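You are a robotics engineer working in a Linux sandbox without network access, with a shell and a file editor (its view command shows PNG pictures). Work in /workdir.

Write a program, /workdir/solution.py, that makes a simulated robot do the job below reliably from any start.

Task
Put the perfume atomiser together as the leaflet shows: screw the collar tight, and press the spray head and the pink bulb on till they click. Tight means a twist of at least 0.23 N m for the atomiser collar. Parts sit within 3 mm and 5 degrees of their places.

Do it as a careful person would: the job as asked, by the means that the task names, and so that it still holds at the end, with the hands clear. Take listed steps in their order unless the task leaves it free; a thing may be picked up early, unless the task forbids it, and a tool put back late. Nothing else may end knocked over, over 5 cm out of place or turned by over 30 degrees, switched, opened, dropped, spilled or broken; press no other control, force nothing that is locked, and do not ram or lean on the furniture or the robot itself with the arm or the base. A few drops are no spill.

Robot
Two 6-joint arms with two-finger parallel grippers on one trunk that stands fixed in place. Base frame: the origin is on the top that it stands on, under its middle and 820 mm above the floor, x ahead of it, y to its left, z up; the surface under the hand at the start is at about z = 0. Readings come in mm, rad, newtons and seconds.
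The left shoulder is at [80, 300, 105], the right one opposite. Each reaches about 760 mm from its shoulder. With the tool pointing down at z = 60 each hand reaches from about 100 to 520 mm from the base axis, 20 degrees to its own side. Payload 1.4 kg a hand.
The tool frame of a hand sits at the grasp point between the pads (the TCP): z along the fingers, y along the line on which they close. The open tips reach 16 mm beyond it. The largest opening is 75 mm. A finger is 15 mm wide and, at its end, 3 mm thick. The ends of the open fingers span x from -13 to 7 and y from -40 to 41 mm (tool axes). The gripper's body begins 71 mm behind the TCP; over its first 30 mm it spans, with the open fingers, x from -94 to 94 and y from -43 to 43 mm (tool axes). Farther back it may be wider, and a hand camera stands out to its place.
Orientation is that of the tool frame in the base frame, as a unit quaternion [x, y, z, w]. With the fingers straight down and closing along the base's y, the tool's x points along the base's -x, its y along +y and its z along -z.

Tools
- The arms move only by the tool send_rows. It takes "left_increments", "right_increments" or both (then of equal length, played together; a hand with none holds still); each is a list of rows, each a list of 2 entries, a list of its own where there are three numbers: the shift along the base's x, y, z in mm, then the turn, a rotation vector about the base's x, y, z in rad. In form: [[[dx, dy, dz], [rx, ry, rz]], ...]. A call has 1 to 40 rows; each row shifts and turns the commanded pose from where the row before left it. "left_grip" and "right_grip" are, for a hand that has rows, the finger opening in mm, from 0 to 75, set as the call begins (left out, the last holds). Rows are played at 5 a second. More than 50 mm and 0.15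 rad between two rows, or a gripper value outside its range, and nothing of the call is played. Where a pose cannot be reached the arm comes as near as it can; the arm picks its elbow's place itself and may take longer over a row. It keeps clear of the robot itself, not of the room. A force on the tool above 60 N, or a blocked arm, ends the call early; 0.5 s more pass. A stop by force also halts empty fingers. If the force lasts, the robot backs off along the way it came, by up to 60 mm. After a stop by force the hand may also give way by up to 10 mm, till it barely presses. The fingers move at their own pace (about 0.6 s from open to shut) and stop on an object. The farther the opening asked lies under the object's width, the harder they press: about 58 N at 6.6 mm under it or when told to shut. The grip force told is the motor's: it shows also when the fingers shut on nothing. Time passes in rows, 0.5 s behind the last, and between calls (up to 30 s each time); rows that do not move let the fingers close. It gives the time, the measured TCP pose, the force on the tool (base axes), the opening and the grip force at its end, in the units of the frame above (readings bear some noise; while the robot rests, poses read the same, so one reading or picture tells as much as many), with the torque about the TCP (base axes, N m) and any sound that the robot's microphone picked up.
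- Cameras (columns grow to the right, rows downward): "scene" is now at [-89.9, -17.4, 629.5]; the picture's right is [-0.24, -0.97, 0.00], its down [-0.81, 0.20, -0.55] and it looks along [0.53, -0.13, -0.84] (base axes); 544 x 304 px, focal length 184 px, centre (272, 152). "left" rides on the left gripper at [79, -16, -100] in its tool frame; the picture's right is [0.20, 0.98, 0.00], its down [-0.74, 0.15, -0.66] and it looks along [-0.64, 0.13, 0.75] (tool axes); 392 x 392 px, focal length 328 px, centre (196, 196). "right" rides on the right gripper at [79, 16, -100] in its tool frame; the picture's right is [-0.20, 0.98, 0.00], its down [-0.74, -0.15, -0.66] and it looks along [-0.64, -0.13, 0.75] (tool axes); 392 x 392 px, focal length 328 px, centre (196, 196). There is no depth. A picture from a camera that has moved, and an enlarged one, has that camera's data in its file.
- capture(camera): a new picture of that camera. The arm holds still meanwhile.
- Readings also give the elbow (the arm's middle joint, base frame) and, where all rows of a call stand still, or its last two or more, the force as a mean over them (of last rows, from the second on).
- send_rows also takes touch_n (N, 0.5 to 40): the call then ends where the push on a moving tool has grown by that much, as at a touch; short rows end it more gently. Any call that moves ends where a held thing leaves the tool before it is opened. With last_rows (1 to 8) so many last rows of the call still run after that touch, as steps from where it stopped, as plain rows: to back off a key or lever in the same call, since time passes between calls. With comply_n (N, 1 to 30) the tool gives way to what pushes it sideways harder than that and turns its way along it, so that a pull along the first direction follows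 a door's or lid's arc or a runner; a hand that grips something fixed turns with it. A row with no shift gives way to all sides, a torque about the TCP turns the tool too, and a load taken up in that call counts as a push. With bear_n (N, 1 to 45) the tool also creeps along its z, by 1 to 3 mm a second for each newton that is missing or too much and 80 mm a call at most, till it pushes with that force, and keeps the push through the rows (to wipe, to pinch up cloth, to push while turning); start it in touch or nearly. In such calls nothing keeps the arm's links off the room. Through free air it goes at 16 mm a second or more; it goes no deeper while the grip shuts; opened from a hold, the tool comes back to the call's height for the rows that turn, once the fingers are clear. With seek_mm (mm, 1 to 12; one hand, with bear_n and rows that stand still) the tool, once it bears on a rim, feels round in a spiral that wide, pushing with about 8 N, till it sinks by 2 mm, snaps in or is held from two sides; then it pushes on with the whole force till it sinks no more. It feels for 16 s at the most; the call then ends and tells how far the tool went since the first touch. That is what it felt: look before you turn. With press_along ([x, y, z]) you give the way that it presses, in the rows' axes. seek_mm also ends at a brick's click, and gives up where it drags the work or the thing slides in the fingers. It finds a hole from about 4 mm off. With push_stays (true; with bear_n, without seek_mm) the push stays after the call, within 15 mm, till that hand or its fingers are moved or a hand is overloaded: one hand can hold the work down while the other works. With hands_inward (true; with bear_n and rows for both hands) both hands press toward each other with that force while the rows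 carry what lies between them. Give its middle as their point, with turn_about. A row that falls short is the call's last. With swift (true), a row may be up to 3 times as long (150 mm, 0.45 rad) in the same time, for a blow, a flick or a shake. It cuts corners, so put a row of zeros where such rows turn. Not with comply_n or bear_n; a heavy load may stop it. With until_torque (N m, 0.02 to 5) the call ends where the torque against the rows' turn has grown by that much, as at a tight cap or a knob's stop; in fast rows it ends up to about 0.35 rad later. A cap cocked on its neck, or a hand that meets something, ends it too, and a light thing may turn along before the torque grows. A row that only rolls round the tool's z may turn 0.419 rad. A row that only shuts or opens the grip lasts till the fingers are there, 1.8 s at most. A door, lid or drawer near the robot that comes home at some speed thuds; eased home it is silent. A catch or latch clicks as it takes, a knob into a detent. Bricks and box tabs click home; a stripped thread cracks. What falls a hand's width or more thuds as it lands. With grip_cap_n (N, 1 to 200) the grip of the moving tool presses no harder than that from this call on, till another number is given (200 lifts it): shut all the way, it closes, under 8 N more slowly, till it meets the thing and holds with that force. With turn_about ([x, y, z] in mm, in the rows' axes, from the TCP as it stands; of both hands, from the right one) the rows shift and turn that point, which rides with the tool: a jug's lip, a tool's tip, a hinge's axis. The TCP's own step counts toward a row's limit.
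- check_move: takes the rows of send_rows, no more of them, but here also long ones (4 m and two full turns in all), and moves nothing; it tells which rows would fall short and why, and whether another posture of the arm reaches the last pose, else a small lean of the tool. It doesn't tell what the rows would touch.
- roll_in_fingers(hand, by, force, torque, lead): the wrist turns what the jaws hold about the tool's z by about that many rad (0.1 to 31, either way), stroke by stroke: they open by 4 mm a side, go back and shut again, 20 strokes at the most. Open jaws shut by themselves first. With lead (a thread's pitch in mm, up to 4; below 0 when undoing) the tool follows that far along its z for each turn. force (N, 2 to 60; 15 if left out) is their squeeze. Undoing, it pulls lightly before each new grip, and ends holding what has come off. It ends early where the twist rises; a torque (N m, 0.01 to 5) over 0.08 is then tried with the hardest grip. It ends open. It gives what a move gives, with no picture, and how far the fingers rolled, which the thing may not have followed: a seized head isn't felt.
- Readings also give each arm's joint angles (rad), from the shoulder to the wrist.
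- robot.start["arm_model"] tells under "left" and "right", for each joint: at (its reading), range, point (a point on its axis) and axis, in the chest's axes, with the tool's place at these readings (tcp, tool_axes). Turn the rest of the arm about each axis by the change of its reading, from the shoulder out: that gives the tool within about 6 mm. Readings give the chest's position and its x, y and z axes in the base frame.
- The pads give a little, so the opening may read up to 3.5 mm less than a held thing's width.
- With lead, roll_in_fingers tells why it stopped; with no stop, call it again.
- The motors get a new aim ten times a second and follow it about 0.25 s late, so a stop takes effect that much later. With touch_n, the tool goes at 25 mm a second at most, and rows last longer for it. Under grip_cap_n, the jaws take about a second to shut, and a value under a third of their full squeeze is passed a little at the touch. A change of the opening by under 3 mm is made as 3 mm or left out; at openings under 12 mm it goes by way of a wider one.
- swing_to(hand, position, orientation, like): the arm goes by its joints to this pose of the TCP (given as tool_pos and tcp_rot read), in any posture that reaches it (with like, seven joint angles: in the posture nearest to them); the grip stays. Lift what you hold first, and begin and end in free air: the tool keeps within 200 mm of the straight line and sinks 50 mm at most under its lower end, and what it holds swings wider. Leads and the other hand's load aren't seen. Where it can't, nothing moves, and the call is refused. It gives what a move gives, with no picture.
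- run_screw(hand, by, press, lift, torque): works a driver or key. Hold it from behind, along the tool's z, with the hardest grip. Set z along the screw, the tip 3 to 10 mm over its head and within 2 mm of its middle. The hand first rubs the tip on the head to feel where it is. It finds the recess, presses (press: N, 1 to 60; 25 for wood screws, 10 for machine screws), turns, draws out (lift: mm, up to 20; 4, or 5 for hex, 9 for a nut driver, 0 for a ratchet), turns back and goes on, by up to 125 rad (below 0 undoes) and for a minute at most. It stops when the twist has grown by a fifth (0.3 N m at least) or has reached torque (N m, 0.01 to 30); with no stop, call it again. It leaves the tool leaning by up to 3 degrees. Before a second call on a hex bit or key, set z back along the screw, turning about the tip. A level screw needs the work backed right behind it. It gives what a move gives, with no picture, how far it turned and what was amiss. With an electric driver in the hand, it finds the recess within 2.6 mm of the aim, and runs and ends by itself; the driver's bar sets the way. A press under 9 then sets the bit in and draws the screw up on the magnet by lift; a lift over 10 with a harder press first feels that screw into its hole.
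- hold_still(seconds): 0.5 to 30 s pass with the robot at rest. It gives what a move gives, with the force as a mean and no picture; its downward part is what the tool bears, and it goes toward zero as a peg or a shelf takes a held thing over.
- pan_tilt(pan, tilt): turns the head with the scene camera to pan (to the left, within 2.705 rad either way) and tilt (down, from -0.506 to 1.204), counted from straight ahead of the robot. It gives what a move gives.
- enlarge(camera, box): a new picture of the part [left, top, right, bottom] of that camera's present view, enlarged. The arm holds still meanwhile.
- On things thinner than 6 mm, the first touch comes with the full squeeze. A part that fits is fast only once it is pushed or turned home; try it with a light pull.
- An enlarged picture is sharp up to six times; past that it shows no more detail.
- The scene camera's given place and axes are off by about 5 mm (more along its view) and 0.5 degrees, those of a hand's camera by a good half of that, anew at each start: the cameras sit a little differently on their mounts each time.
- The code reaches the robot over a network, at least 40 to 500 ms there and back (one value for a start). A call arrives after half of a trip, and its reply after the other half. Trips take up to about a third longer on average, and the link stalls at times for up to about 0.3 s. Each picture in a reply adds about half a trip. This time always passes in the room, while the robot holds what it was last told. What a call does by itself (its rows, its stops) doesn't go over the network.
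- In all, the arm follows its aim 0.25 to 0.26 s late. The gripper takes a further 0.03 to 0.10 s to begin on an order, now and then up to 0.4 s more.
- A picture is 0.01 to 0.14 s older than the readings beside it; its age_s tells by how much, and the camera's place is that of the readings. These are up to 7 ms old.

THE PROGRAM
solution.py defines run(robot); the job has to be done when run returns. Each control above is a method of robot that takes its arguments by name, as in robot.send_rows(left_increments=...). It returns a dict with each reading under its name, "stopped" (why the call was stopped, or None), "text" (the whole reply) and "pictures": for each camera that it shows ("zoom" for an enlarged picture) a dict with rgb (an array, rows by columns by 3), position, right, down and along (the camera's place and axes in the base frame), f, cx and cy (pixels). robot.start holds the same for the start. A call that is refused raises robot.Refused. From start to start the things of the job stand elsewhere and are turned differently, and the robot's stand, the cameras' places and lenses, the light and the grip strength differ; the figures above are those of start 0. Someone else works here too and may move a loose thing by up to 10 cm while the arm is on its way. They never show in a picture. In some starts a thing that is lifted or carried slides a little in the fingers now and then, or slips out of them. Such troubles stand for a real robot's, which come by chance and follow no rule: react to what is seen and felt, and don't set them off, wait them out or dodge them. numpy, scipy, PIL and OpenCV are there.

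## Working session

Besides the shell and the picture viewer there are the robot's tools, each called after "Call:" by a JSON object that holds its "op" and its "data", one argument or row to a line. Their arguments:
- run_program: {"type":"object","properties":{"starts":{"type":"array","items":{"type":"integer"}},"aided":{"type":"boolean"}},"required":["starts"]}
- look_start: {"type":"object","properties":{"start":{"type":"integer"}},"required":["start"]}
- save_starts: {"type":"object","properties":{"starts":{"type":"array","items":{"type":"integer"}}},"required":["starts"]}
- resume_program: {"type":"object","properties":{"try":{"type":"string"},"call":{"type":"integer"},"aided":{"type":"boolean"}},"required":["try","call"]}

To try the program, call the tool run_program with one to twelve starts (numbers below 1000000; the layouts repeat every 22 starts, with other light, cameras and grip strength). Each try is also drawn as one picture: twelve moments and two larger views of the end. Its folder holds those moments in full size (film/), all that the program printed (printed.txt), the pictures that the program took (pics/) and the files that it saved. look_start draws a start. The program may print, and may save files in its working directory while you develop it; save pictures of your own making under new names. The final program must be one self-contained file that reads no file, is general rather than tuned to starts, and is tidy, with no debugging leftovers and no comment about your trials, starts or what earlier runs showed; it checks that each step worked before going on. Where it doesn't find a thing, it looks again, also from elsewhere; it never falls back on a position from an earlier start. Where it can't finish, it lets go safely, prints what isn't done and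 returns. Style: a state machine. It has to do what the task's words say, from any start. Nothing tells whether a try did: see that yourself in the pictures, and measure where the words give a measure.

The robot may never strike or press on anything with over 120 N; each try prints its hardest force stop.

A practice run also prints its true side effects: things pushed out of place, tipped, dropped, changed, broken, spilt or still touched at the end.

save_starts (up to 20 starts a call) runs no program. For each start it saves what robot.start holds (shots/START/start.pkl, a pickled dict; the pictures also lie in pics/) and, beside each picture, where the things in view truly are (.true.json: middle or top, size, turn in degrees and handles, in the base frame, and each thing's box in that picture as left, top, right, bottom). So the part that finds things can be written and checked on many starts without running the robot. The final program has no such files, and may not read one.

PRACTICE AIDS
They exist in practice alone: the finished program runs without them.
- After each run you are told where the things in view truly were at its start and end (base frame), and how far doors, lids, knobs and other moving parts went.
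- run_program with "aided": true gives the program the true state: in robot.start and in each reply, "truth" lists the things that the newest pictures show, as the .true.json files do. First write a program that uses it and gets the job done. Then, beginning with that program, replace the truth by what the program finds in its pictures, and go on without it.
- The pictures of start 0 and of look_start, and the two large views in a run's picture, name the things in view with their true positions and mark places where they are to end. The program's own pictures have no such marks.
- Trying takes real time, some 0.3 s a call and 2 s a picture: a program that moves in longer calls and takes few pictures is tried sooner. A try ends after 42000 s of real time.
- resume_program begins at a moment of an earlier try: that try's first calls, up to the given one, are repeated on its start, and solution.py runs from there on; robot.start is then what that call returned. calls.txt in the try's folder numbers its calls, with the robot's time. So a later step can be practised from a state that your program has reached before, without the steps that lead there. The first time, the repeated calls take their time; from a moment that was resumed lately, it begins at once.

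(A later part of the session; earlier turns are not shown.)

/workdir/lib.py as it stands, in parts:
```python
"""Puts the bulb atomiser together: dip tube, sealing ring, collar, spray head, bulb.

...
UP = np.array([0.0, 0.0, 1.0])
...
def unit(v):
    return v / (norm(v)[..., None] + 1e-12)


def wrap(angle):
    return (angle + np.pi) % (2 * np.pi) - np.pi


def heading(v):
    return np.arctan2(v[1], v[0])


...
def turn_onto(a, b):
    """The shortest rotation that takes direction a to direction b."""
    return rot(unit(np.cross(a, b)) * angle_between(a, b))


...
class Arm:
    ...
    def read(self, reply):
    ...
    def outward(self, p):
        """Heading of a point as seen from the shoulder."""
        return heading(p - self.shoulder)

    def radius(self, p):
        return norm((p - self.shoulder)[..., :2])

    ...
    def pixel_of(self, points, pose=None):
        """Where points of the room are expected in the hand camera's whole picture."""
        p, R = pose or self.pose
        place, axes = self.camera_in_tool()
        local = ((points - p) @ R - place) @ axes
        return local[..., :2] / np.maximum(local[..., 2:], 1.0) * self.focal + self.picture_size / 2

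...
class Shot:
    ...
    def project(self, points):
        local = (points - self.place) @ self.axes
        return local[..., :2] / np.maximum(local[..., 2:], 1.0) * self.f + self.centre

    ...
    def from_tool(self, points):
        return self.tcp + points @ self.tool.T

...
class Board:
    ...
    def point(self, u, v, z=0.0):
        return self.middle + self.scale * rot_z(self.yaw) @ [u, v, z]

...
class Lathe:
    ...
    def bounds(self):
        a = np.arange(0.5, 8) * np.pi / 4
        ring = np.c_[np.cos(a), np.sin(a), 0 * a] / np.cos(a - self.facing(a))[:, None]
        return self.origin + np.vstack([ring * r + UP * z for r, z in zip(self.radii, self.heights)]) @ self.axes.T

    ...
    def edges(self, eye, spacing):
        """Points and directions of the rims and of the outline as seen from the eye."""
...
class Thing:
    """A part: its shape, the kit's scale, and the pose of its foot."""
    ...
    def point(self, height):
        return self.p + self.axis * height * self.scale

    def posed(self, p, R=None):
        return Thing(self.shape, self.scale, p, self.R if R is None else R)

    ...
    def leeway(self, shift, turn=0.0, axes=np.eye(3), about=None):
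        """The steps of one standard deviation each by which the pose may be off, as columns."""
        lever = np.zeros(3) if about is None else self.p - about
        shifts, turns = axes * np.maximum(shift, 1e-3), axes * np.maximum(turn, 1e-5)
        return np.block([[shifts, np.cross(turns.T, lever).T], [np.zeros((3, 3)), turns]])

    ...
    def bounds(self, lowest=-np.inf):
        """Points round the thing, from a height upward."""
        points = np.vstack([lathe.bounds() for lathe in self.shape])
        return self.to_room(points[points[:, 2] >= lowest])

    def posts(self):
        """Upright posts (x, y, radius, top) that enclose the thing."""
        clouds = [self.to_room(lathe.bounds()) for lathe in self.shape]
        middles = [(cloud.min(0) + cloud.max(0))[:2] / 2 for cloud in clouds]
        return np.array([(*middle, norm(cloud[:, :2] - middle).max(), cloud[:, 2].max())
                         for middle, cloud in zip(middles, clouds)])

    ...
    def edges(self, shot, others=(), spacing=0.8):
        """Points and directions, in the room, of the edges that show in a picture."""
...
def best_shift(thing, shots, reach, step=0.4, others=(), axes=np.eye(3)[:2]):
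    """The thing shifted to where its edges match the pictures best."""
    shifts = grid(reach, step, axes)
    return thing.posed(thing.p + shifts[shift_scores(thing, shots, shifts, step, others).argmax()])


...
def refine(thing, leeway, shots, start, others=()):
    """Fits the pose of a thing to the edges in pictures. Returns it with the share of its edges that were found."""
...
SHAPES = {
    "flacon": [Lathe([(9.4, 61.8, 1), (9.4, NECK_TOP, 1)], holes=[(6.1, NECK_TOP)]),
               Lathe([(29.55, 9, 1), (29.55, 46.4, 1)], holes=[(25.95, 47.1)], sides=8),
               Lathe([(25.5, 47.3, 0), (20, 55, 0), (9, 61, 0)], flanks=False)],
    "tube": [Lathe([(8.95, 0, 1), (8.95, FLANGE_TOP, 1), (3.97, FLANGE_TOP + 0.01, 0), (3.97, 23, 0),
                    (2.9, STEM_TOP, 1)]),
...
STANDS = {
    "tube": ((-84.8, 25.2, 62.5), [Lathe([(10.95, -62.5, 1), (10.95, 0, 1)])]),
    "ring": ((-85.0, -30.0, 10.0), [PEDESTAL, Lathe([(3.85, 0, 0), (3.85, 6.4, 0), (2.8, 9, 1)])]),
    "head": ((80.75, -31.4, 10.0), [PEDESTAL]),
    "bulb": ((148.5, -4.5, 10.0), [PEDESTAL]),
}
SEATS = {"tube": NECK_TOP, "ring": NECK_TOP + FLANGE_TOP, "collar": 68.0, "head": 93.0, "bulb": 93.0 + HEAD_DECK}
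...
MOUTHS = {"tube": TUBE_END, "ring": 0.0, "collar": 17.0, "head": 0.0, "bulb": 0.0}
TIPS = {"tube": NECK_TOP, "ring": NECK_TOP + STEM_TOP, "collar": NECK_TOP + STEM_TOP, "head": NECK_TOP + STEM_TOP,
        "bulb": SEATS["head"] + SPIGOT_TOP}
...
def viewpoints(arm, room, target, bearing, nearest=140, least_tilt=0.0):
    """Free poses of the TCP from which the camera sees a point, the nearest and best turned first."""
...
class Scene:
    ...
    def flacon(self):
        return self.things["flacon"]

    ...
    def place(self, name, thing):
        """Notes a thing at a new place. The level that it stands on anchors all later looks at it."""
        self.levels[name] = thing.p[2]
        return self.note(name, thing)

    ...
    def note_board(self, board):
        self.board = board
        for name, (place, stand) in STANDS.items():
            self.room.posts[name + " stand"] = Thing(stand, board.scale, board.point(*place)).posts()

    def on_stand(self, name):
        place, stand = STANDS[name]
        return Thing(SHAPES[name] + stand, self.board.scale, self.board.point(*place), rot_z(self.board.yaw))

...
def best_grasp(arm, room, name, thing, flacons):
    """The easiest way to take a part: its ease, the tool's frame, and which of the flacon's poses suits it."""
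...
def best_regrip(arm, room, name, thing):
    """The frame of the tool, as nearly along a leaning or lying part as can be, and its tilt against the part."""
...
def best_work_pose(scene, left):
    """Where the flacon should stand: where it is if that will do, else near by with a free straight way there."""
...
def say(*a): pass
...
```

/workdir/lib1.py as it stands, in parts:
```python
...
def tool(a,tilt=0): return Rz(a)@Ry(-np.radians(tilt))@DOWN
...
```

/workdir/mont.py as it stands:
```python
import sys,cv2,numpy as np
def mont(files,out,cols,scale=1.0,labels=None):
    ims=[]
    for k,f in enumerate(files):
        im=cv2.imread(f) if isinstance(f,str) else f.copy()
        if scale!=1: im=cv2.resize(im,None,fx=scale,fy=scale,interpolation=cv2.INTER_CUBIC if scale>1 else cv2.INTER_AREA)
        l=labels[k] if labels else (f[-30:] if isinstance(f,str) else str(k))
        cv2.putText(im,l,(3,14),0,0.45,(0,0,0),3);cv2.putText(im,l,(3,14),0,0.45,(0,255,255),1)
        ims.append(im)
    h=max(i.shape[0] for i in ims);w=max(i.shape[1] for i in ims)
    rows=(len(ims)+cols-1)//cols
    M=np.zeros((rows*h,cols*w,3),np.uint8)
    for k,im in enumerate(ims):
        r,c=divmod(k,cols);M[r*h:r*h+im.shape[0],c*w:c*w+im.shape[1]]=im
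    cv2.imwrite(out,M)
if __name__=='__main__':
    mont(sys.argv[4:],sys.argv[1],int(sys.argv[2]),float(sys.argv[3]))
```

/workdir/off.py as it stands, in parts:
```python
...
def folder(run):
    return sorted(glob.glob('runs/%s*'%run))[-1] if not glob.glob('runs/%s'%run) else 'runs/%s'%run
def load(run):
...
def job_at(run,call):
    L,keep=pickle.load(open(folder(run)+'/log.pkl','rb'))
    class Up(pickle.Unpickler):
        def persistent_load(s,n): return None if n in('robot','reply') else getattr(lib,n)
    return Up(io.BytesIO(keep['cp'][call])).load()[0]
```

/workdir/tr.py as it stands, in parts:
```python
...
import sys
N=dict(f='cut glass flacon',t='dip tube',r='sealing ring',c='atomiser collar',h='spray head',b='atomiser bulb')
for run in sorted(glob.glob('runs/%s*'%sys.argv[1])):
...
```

```bash
cd /workdir && head -30 runs/037_start127/say.txt | cut -c1-220; W=190 ./sy 037_start131 | awk -F'[][]' '$2>=305 && $2<=385' | grep -v "see flacon\|LABEL\|flacon \["
```

```text
[0] STATE survey ['tube'] call 0 t 0 real 0 cpu 0
[20] cal1 [ 252.01 -269.1     0.06] -99.80 0.935 0.28 [  0.01  -2.3   11.45  15.14  91.95 -12.74] [-0.3  -2.01  0.25]
[22]    mark head 0.90 [-1.56  0.31  1.12]
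[22] TROUBLE survey ['tube'] Trouble('there is no place to look from') ne 1984, in real_run
    state = getattr(job, state)()
  File "solution.py", line 1712, in survey
    shots = scene.survey()
  File "solution.py", line 1235, in survey
    marks = [mark for name in MARKS for turn in (-0.9, 0.9) for mark in self.mark(name, turn)]
                                                                        ~~~~~~~~~^^^^^^^^^^^^
  File "solution.py", line 1245, in mark
    shot = self.look_at(thing.bounds(-15), turn)
  File "solution.py", line 1207, in look_at
    self.turn_to(points, turn)
    ~~~~~~~~~~~~^^^^^^^^^^^^^^
  File "solution.py", line 1204, in turn_to
    raise Trouble("there is no place to look from")
<run_path>.Trouble: there is no place to look from

[23] STATE survey ['tube'] call 23 t 49 real 55 cpu 3
[43] cal1 [ 253.97 -270.38    2.33] -99.94 0.943 0.27 [ 0.   -2.85 -1.38 18.87 96.26 -9.95] [ 0.56 -3.32 -0.41]
[45]    mark head 0.90 [ 0.01 -0.02  0.  ]
[45] TROUBLE survey ['tube'] Trouble('there is no place to look from') ne 1984, in real_run
    state = getattr(job, state)()
  File "solution.py", line 1712, in survey
    shots = scene.survey()
  File "solution.py", line 1235, in survey
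    marks = [mark for name in MARKS for turn in (-0.9, 0.9) for mark in self.mark(name, turn)]
                                                                        ~~~~~~~~~^^^^^^^^^^^^
  File "solution.py", line 1245, in mark
[305] gripped tcp [ 275.36 -282.6 44.53] off [-0.44 -0.08 -0.63] F [-0.3 -0.9 1.9] T [0.06 0.06 0.03] open 35.40
[307] held bulb [ 8.44 0.91 34.86] [-0.12 0.72 0.46] axis [-28.92 -0.29] [ 0.37 -0.23] 0.65
[307] STATE enter ['bulb'] call 307 t 602 real 942 cpu 37
[309] held bulb [ 5.83 0.03 35.53] [-2.61 -0.88 0.67] axis [-28.39 -2.02] [ 0.53 -1.73] 0.61
[317] dipped tcp [ 263.17 -136.55 153.7 ] off [ 0.03 -0.43 4.12] F [-2.4 -1.7 4.4] T [0. 0. 0.] open 35.40
[317] depth 1.54
[319] ENTRY bulb 0 0 depth 2.36
[319] bulb [256, -134] y-48 t1 z[120, 175]; tube [257, -132] y111 t0 z[22, 103];
[322] held bulb [ 6.03 0.16 35.61] [0.2 0.13 0.08] axis [-28.15 -2.84] [ 0.24 -0.81] 0.68
[328] dipped tcp [ 263.74 -135.42 153.52] off [-0.93 -0.41 6.11] F [-2.5 -3. 4.2] T [-0.02 0.01 0.01] open 35.40
[328] depth 1.53
[330] ENTRY bulb 1 0 depth 2.46
[330] bulb [256, -133] y-48 t1 z[120, 174]; tube [257, -132] y111 t0 z[22, 103];
[333] held bulb [ 6.22 0.19 35.63] [0.2 0.03 0.01] axis [-28.25 -3.11] [-0.09 -0.27] 0.70
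[341] dipped tcp [ 264.73 -134.83 153.34] off [-0.87 -0.28 5.16] F [-2.8 -2.8 4.5] T [ 0.01 0.01 -0.03] open 35.40
[341] depth 1.63
[343] ENTRY bulb 0.50 1.50 depth 2.50
[343] bulb [257, -133] y-48 t1 z[120, 174]; tube [257, -132] y111 t0 z[22, 103];
[346] held bulb [ 6.07 0.12 35.63] [-0.15 -0.06 0. ] axis [-28.38 -3.16] [-0.13 -0.05] 0.73
[355] dipped tcp [ 262.22 -136.71 153.36] off [-1.09 -0.83 5.25] F [-1.2 -2.2 4.4] T [-0.03 0.04 0.06] open 35.40
[355] depth 1.66
[357] ENTRY bulb 0.50 -1.50 depth 2.29
[357] bulb [254, -134] y-48 t1 z[120, 175]; tube [257, -132] y111 t0 z[22, 103];
[360] held bulb [ 6.03 -0.02 35.51] [-0.05 -0.14 -0.12] axis [-28.32 -3.2 ] [ 0.05 -0.04] 0.74
[368] dipped tcp [ 263.71 -135.38 153.34] off [-0.92 -0.3 5.2 ] F [-1.6 -1.9 4.4] T [-0.04 0.06 0. ] open 35.40
[368] depth 1.36
[370] ENTRY bulb 0.50 0 depth 2.07
[370] bulb [256, -133] y-48 t1 z[120, 174]; tube [258, -132] y111 t0 z[22, 103];
[373] held bulb [ 5.47 0.31 35.18] [-0.56 0.33 -0.33] axis [-28.21 -3.61] [ 0.11 -0.41] 0.70
[384] dipped tcp [ 267.03 -133.87 148.32] off [-0.14 -0.14 0.55] F [ 0.3 -0.4 1.4] T [-0.01 0.04 0.01] open 35.40
[384] depth 6.00
[385] ENTRY bulb 0.50 3 depth 6.00
[385] bulb [258, -132] y-48 t0 z[116, 169]; tube [258, -132] y111 t0 z[22, 103];
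[385] STATE seat ['bulb'] call 385 t 700 real 1097 cpu 41
```

```bash
cd /workdir && python3 - <<'E'
from off import *
for r in ('131','125','124'):
    L,keep=pickle.load(open('runs/037_start%s/log.pkl'%r,'rb'))
    print(r,[c for c,i in keep['shots'].items() if i['tag']=='dip'])
E
```

```text
131 [74, 100, 128, 289, 319, 330, 343, 357, 370, 385]
125 [65, 93, 123, 135, 331, 346, 362, 379, 418, 431, 442, 458, 472, 485, 498]
124 [75, 107, 141, 375, 410, 421, 438, 451]
```

```bash
cd /workdir && cat show.py; python3 show.py 4 0.9 037_start131:307,309,322,373 037_start125:418,431 037_start131:319,385
```

```text
from off import *
from mont import mont
import sys,os
def bgr(s): return np.clip(s.rgb,0,255).astype(np.uint8)[...,::-1].copy()
if __name__=='__main__':
    # show.py cols scale RUN:sel ...   sel = comma list of tags, call numbers or a-b ranges
    ims=[];labs=[]
    for a in sys.argv[3:]:
        run,sel=a.split(':'); arm,shots,truth,L,keep=load(run)
        def ok(s,t):
            if t[0].isdigit():
                r=[int(x) for x in t.split('-')]; return r[0]<=s.call<=r[-1]
            return s.tag.startswith(t)
        for s in shots:
            if any(ok(s,t) for t in sel.split(',')):
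                ims.append(cv2.resize(cv2.rotate(bgr(s),cv2.ROTATE_180),(392,392),interpolation=cv2.INTER_AREA)); labs.append('%s %d %s'%(run[-2:],s.call,s.tag))
    if os.path.exists('v/a.png'): os.remove('v/a.png')
    mont(ims,'v/a.png',int(sys.argv[1]),float(sys.argv[2]),labs)
```

View /workdir/v/a.png

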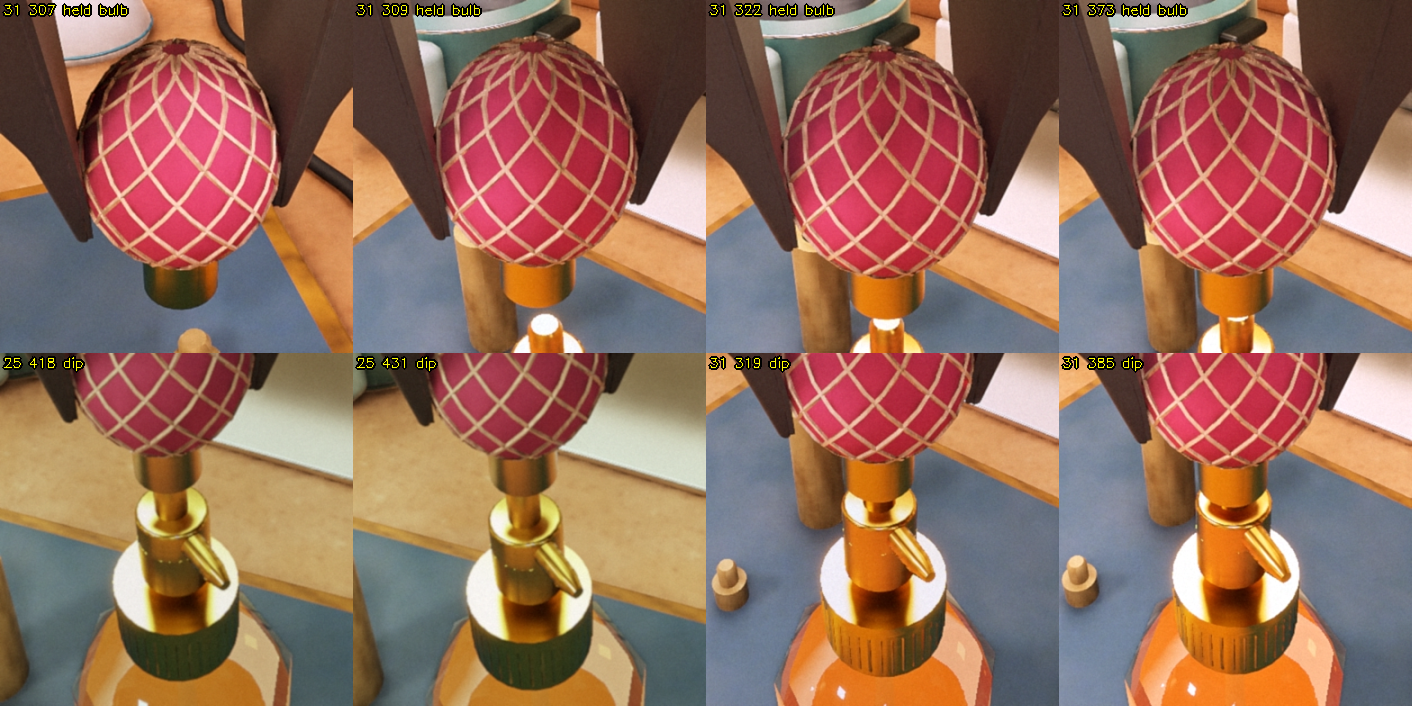

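```bash
cd /workdir && cat > ov.py <<'E'
from off import *
from mont import mont
def draw(s,things,size=600,others=()):
    im=np.clip(s.rgb,0,255).astype(np.uint8)[...,::-1].copy(); k=size/im.shape[0]; im=cv2.resize(im,(size,size),interpolation=cv2.INTER_CUBIC)
    for t,c in zip(things,((0,255,0),(255,255,0),(255,0,255),(0,255,255))*5):
        for u in s.project(t.edges(s,others)[0]): cv2.circle(im,tuple((u*k*8).astype(int).tolist()),8,c,-1,cv2.LINE_AA,3)
    return cv2.rotate(im,cv2.ROTATE_180)
def held_from_log(run,call,name,scale,s):
    import re
    for l in open(folder(run)+'/say.txt'):
        if l.startswith('[%d] held'%call):
            v=[np.array(x.split(),float) for x in re.findall(r'\[([^\]]*)\]',l)[1:]]
            ax=np.r_[v[2]/100,-np.sqrt(1-(v[2]**2).sum()/1e4)]
            return Thing(SHAPES[name],scale,s.from_tool(v[0]),turn_onto(UP,s.tool@ax))
E
cat > t.py <<'E'
from ov import *
ims=[];labs=[]
for run,cp,calls in (('037_start131',307,(307,309,322)),('037_start125',None,None)):
    arm,shots,truth,L,keep=load(run); S={s.call:s for s in shots}
    calls=calls or [s.call for s in shots if s.tag=='held bulb'][:3]
    job=job_at(run,calls[0])
    for c in calls:
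        t=held_from_log(run,c,'bulb',job.scene.board.scale,S[c]); ims.append(draw(S[c],[t],480)); labs.append('%s %d'%(run[-3:],c))
mont(ims,'v/a.png',3,1.0,labs)
E
python3 t.py; grep "held bulb\|ENTRY bulb\|truth bulb" runs/037_start125/say.txt | cut -c1-130
```

```text
[401] held bulb [ 9.94 -0.18 35.22] [0.2  0.36 0.55] axis [-29.34   0.49] [-0.12  0.25] 0.82
[403] held bulb [10.06 -0.59 35.71] [ 0.12 -0.41  0.49] axis [-30.36   0.58] [-1.03  0.09] 0.71
[418] ENTRY bulb 0 0 depth 1.64
[418]    truth bulb [328, -98] y-56 t2 z[119, 174]; tube [326, -98] y22 t0 z[18, 101];
[421] held bulb [ 9.73 -0.51 36.2 ] [-0.33  0.08  0.5 ] axis [-31.3   0.3] [-0.94 -0.28] 0.81
[431] ENTRY bulb 1 0 depth 2.14
[431]    truth bulb [329, -97] y-56 t2 z[119, 175]; tube [327, -98] y22 t0 z[18, 101];
[434] held bulb [10.43 -0.33 36.32] [0.71 0.18 0.12] axis [-32.35   0.27] [-1.05 -0.02] 0.80
[442] ENTRY bulb 0.50 1.50 depth 2.57
[442]    truth bulb [329, -96] y-56 t2 z[119, 175]; tube [327, -98] y22 t0 z[18, 101];
[445] held bulb [10.37 -0.55 36.19] [-0.06 -0.22 -0.13] axis [-33.25  -0.16] [-0.9  -0.44] 0.75
[458] ENTRY bulb 0.50 -1.50 depth 2.49
[458]    truth bulb [327, -97] y-56 t2 z[119, 175]; tube [327, -98] y22 t0 z[18, 101];
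[461] held bulb [10.52 -0.58 36.21] [ 0.15 -0.02  0.02] axis [-34.18  -0.13] [-0.93  0.03] 0.74
[472] ENTRY bulb 0.50 0 depth 2.61
[472]    truth bulb [329, -96] y-56 t2 z[119, 175]; tube [327, -98] y22 t0 z[19, 101];
[475] held bulb [10.52 -0.65 36.03] [-0.   -0.07 -0.18] axis [-35.11  -0.1 ] [-0.93  0.03] 0.77
[485] ENTRY bulb 0.50 3 depth 2.55
[485]    truth bulb [332, -94] y-56 t2 z[119, 175]; tube [327, -98] y22 t0 z[18, 101];
[488] held bulb [11.15 -0.47 35.86] [ 0.62  0.18 -0.18] axis [-36.12  -0.35] [-1.02 -0.25] 0.77
[498] ENTRY bulb 0.50 -3 depth 6.71
[498]    truth bulb [327, -98] y-56 t2 z[113, 168]; tube [327, -98] y22 t0 z[19, 101];
[508]    truth bulb [327, -97] y-57 t1 z[108, 163]; flacon [327, -97] y-34 t0 z[-1, 76];
```

View /workdir/v/a.png

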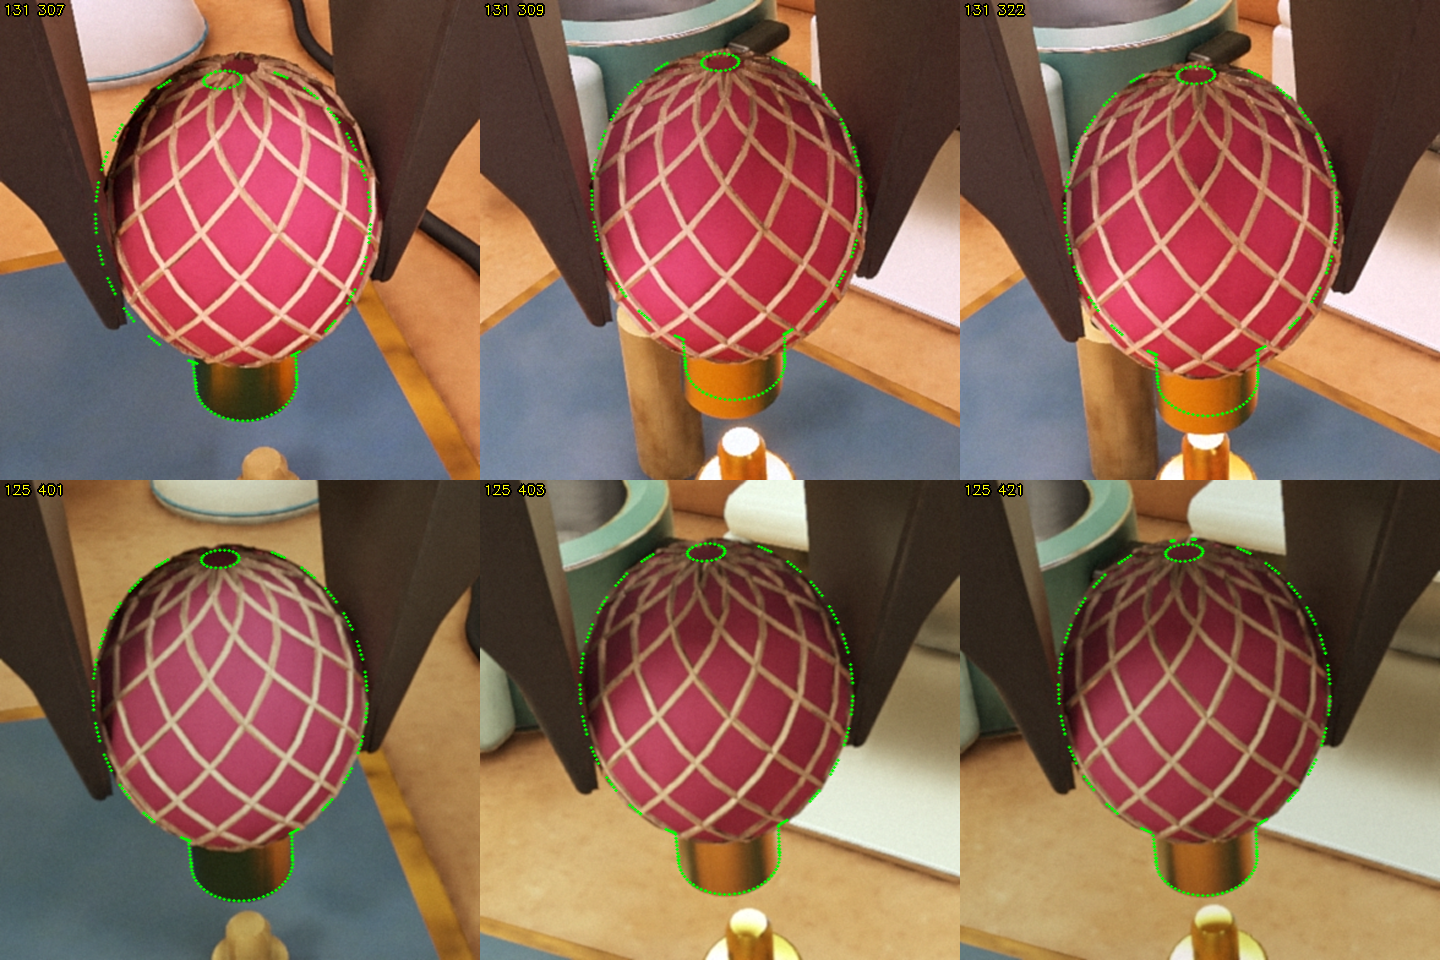

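```bash
cd /workdir && cat > t.py <<'E'
from ov import *
import re,sys
for run in sorted(glob.glob('runs/03[67]*')):
    run=run[5:]; lines=open('runs/'+run+'/say.txt').read().split('\n')
    ent=[(int(l[1:l.index(']')]),l.split()) for l in lines if ' ENTRY ' in l]
    names={w[2] for c,w in ent if float(w[-1])<3.5}
    if not names: continue
    arm,shots,truth,L,keep=load(run); S={s.call:s for s in shots}
    for c,w in ent:
        name=w[2]
        if name not in names: continue
        cp=max(k for k in keep['cp'] if k<c); job=job_at(run,cp); sc=job.scene; s=S[c]
        hc=max(k for k in S if k<c and S[k].tag.startswith('held'))
        held=held_from_log(run,hc,name,sc.board.scale,s)
        fl=[l for l in lines if 'see flacon' in l and int(l[1:l.index(']')])<c][-1]
        p=np.array(re.findall(r'\[([^\]]*)\]',fl)[1].split(),float)
        f=sc.flacon.posed(p)
        part=Thing(held.shape[:1],held.scale,held.p,held.R)
        part,sh0=refine(part,part.leeway([1,1,0.1],0,s.axes),[s],best_shift(part,[s],2.5,0.4,[held],s.axes.T[:2]),[held]) if name=='bulb' else (held,0)
        top=Thing([l for l in f.shape if l.bounds()[:,2].max()>70],f.scale,f.p,f.R)
        g,sh=refine(top,top.leeway([3,3,0.1],0,s.axes),[s],best_shift(top,[s],5,0.4,[held],s.axes.T[:2]),[held])
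        tip=g.point(TIPS[name]); m=part.point(MOUTHS[name]); ray=tip-s.place; tip2=tip+ray*(m[2]-tip[2])/ray[2]
        u=unit(ray*[1,1,0]); v=np.cross(UP,u)
        T=s.truth; tn=dict(tube='dip tube',ring='sealing ring',collar='atomiser collar',head='spray head',bulb='atomiser bulb')[name]
        d=np.subtract(T['dip tube' if name!='tube' else 'cut glass flacon']['centre'],T[tn]['centre']) if tn in T and 'dip tube' in T else np.zeros(3)
        print(run[4:],c,name,w[3],w[4],'depth',w[-1],'| along %.1f side %.1f'%((tip2-m)@u,(tip2-m)@v),'share %.2f %.2f'%(sh0,sh),'truth %.1f %.1f'%(d@u,d@v))
E
python3 t.py
```

```text
start10 158 collar 0 0 depth 0.60 | along 0.9 side -0.3 share 0.00 0.83 truth 2.0 -1.0
start10 172 collar 1 0 depth 4.22 | along 2.8 side -0.1 share 0.00 0.81 truth 0.6 -0.8
start16 143 collar 0 0 depth 2.58 | along 1.2 side -0.2 share 0.00 0.60 truth 1.3 0.5
start16 155 collar 1 0 depth 7.31 | along 4.2 side 0.3 share 0.00 0.63 truth -0.5 1.3
start111 143 collar 0 0 depth 0.62 | along 1.0 side -0.2 share 0.00 0.75 truth 2.1 -0.6
start111 174 collar 1 0 depth 4.81 | along 3.8 side 0.7 share 0.00 0.76 truth 0.7 -0.7
start124 410 bulb 0 0 depth -0.11 | along -2.2 side 0.2 share 0.86 0.60 truth -0.9 0.5
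start124 421 bulb 1 0 depth 0.97 | along -1.9 side -0.7 share 0.94 0.58 truth -1.4 -0.4
start124 438 bulb 0.50 1.50 depth 0.61 | along -2.6 side -1.2 share 0.93 0.57 truth -1.8 -1.3
start124 451 bulb 0.50 -1.50 depth 7.46 | along 8.4 side -0.6 share 0.95 0.59 truth -0.5 -0.9
start125 123 collar 0 0 depth 2.29 | along 0.8 side -0.5 share 0.00 0.55 truth 1.6 -1.2
start125 135 collar 1 0 depth 7.82 | along 4.0 side -0.8 share 0.00 0.59 truth -1.4 -0.2
start125 331 head 0 0 depth 1.09 | along -0.2 side 0.0 share 0.00 0.70 truth 4.0 -1.5
start125 346 head 1 0 depth 0.93 | along -0.8 side -0.0 share 0.00 0.65 truth 4.0 -1.5
start125 362 head 0.50 1.50 depth 1.03 | along -2.1 side 0.6 share 0.00 0.72 truth 2.6 -1.0
start125 379 head 0.50 -1.50 depth 7.16 | along 8.5 side 0.3 share 0.00 0.71 truth 5.8 -0.8
start125 418 bulb 0 0 depth 1.64 | along -0.7 side 0.3 share 1.00 0.62 truth -1.7 1.0
start125 431 bulb 1 0 depth 2.14 | along -1.9 side 0.8 share 1.00 0.62 truth -2.2 0.1
start125 442 bulb 0.50 1.50 depth 2.57 | along -2.8 side -0.2 share 0.91 0.65 truth -2.7 -0.8
start125 458 bulb 0.50 -1.50 depth 2.49 | along -0.5 side -0.2 share 0.84 0.63 truth -0.5 -0.9
start125 472 bulb 0.50 0 depth 2.61 | along -2.0 side 0.4 share 0.82 0.62 truth -2.7 -0.8
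start125 485 bulb 0.50 3 depth 2.55 | along -5.2 side -0.1 share 0.70 0.56 truth -6.3 -1.0
start125 498 bulb 0.50 -3 depth 6.71 | along 12.8 side 0.1 share 0.39 0.61 truth 0.0 0.0
start130 128 collar 0 0 depth 0.73 | along 1.3 side -0.4 share 0.00 0.78 truth 1.5 -1.3
start130 148 collar 1 0 depth 7.00 | along 5.2 side -0.0 share 0.00 0.78 truth 0.7 0.7
start131 319 bulb 0 0 depth 2.36 | along 3.2 side -0.1 share 0.84 0.56 truth 1.9 1.2
start131 330 bulb 1 0 depth 2.46 | along 3.2 side -0.6 share 0.85 0.66 truth 1.4 0.4
start131 343 bulb 0.50 1.50 depth 2.50 | along 1.5 side -0.1 share 0.82 0.62 truth 0.5 0.9
start131 357 bulb 0.50 -1.50 depth 2.29 | along 5.1 side -0.9 share 0.88 0.67 truth 3.6 0.3
start131 370 bulb 0.50 0 depth 2.07 | along 3.2 side -0.3 share 0.71 0.67 truth 2.2 -0.1
start131 385 bulb 0.50 3 depth 6.00 | along 6.3 side -0.1 share 0.78 0.66 truth 0.0 0.0
```

```bash
cd /workdir && cat > t.py <<'E'
from ov import *
job=job_at('037_start127',46); sc=job.scene; arm=job.right; sc.note_board(sc.board)
for name in STANDS:
    t=sc.on_stand(name); pts=t.bounds(-15); mid=(pts.min(0)+pts.max(0))/2
    print(name,t.p,arm.radius(t.p))
    for turn in (-2,-0.9,0,0.9,2):
        n=0;ok=None
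        for pose in viewpoints(arm,sc.room,mid,arm.outward(mid)+turn):
            n+=1
            if np.abs(arm.pixel_of(pts,pose)/arm.picture_size-0.5).max()<0.48: ok=pose;break
        print('  ',turn,n,ok and (ok[0],round(wrap(heading(-ok[1][:,0])-arm.outward(mid)),2)))
del sc.room.posts['unknown']
for name in STANDS: sc.place(name,sc.on_stand(name))
sc.place('collar',Thing(SHAPES['collar'],sc.board.scale,[265,-346,2]))
sc.place('flacon',Thing(SHAPES['flacon'],sc.board.scale,[280,-109,2]))
g=best_work_pose(sc,job.left); print(g.p)
for name in SEATS: print(name,best_grasp(arm,sc.room,name,sc.things[name],[g])[0])
print(best_regrip(arm,sc.room,'head',sc.things['head']))
E
python3 t.py
```

```text
tube [ 291.16 -195.75   61.24] 253.58431916868085
   -2 1 (array([ 286.51, -218.91,  117.88]), np.float64(-2.0))
   -0.9 1 (array([ 309.7 , -210.4 ,  117.88]), np.float64(-0.9))
   0 1 (array([ 314.16, -190.34,  117.88]), np.float64(0.0))
   0.9 1 (array([ 301.23, -174.37,  117.88]), np.float64(0.9))
   2 1 (array([ 276.68, -177.09,  117.88]), np.float64(2.0))
ring [ 239.95 -186.58   11.76] 212.70624222381144
   -2 1 (array([ 240.22, -187.74,  117.89]), np.float64(-2.0))
   -0.9 1 (array([ 241.1 , -186.87,  117.89]), np.float64(-0.9))
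   0 1 (array([ 240.89, -185.86,  117.89]), np.float64(0.0))
   0.9 1 (array([ 239.96, -185.4 ,  117.89]), np.float64(0.9))
   2 1 (array([ 238.89, -186.03,  117.89]), np.float64(2.0))
head [ 211.69 -340.24   11.76] 156.9341693268843
   -2 1 (array([ 258.26, -271.53,  120.86]), np.float64(-1.75))
   -0.9 1 (array([ 205.94, -341.29,  128.36]), np.float64(-0.9))
   0 1 (array([ 205.94, -341.29,  128.36]), np.float64(-0.9))
   0.9 0 None
   2 1 (array([ 206.09, -339.29,  128.36]), np.float64(1.1))
bulb [ 225.64 -407.52   11.76] 197.4786028180176
   -2 1 (array([ 217.68, -410.88,  120.74]), np.float64(-2.0))
   -0.9 1 (array([ 225.02, -416.14,  120.74]), np.float64(-0.9))
   0 1 (array([ 232.01, -413.36,  120.74]), np.float64(0.0))
   0.9 1 (array([ 234.17, -406.17,  120.74]), np.float64(0.9))
   2 1 (array([ 228.3 , -399.3 ,  120.74]), np.float64(2.0))
[ 294.   -137.      2.33]
tube 12.0
ring 12.0
collar 12.0
head 0.16837964627222757
bulb 12.0
(array([[-0.76, -0.64,  0.  ],
       [-0.64,  0.76,  0.  ],
       [-0.  ,  0.  , -1.  ]]), np.float64(2.6645352591003757e-15))
```

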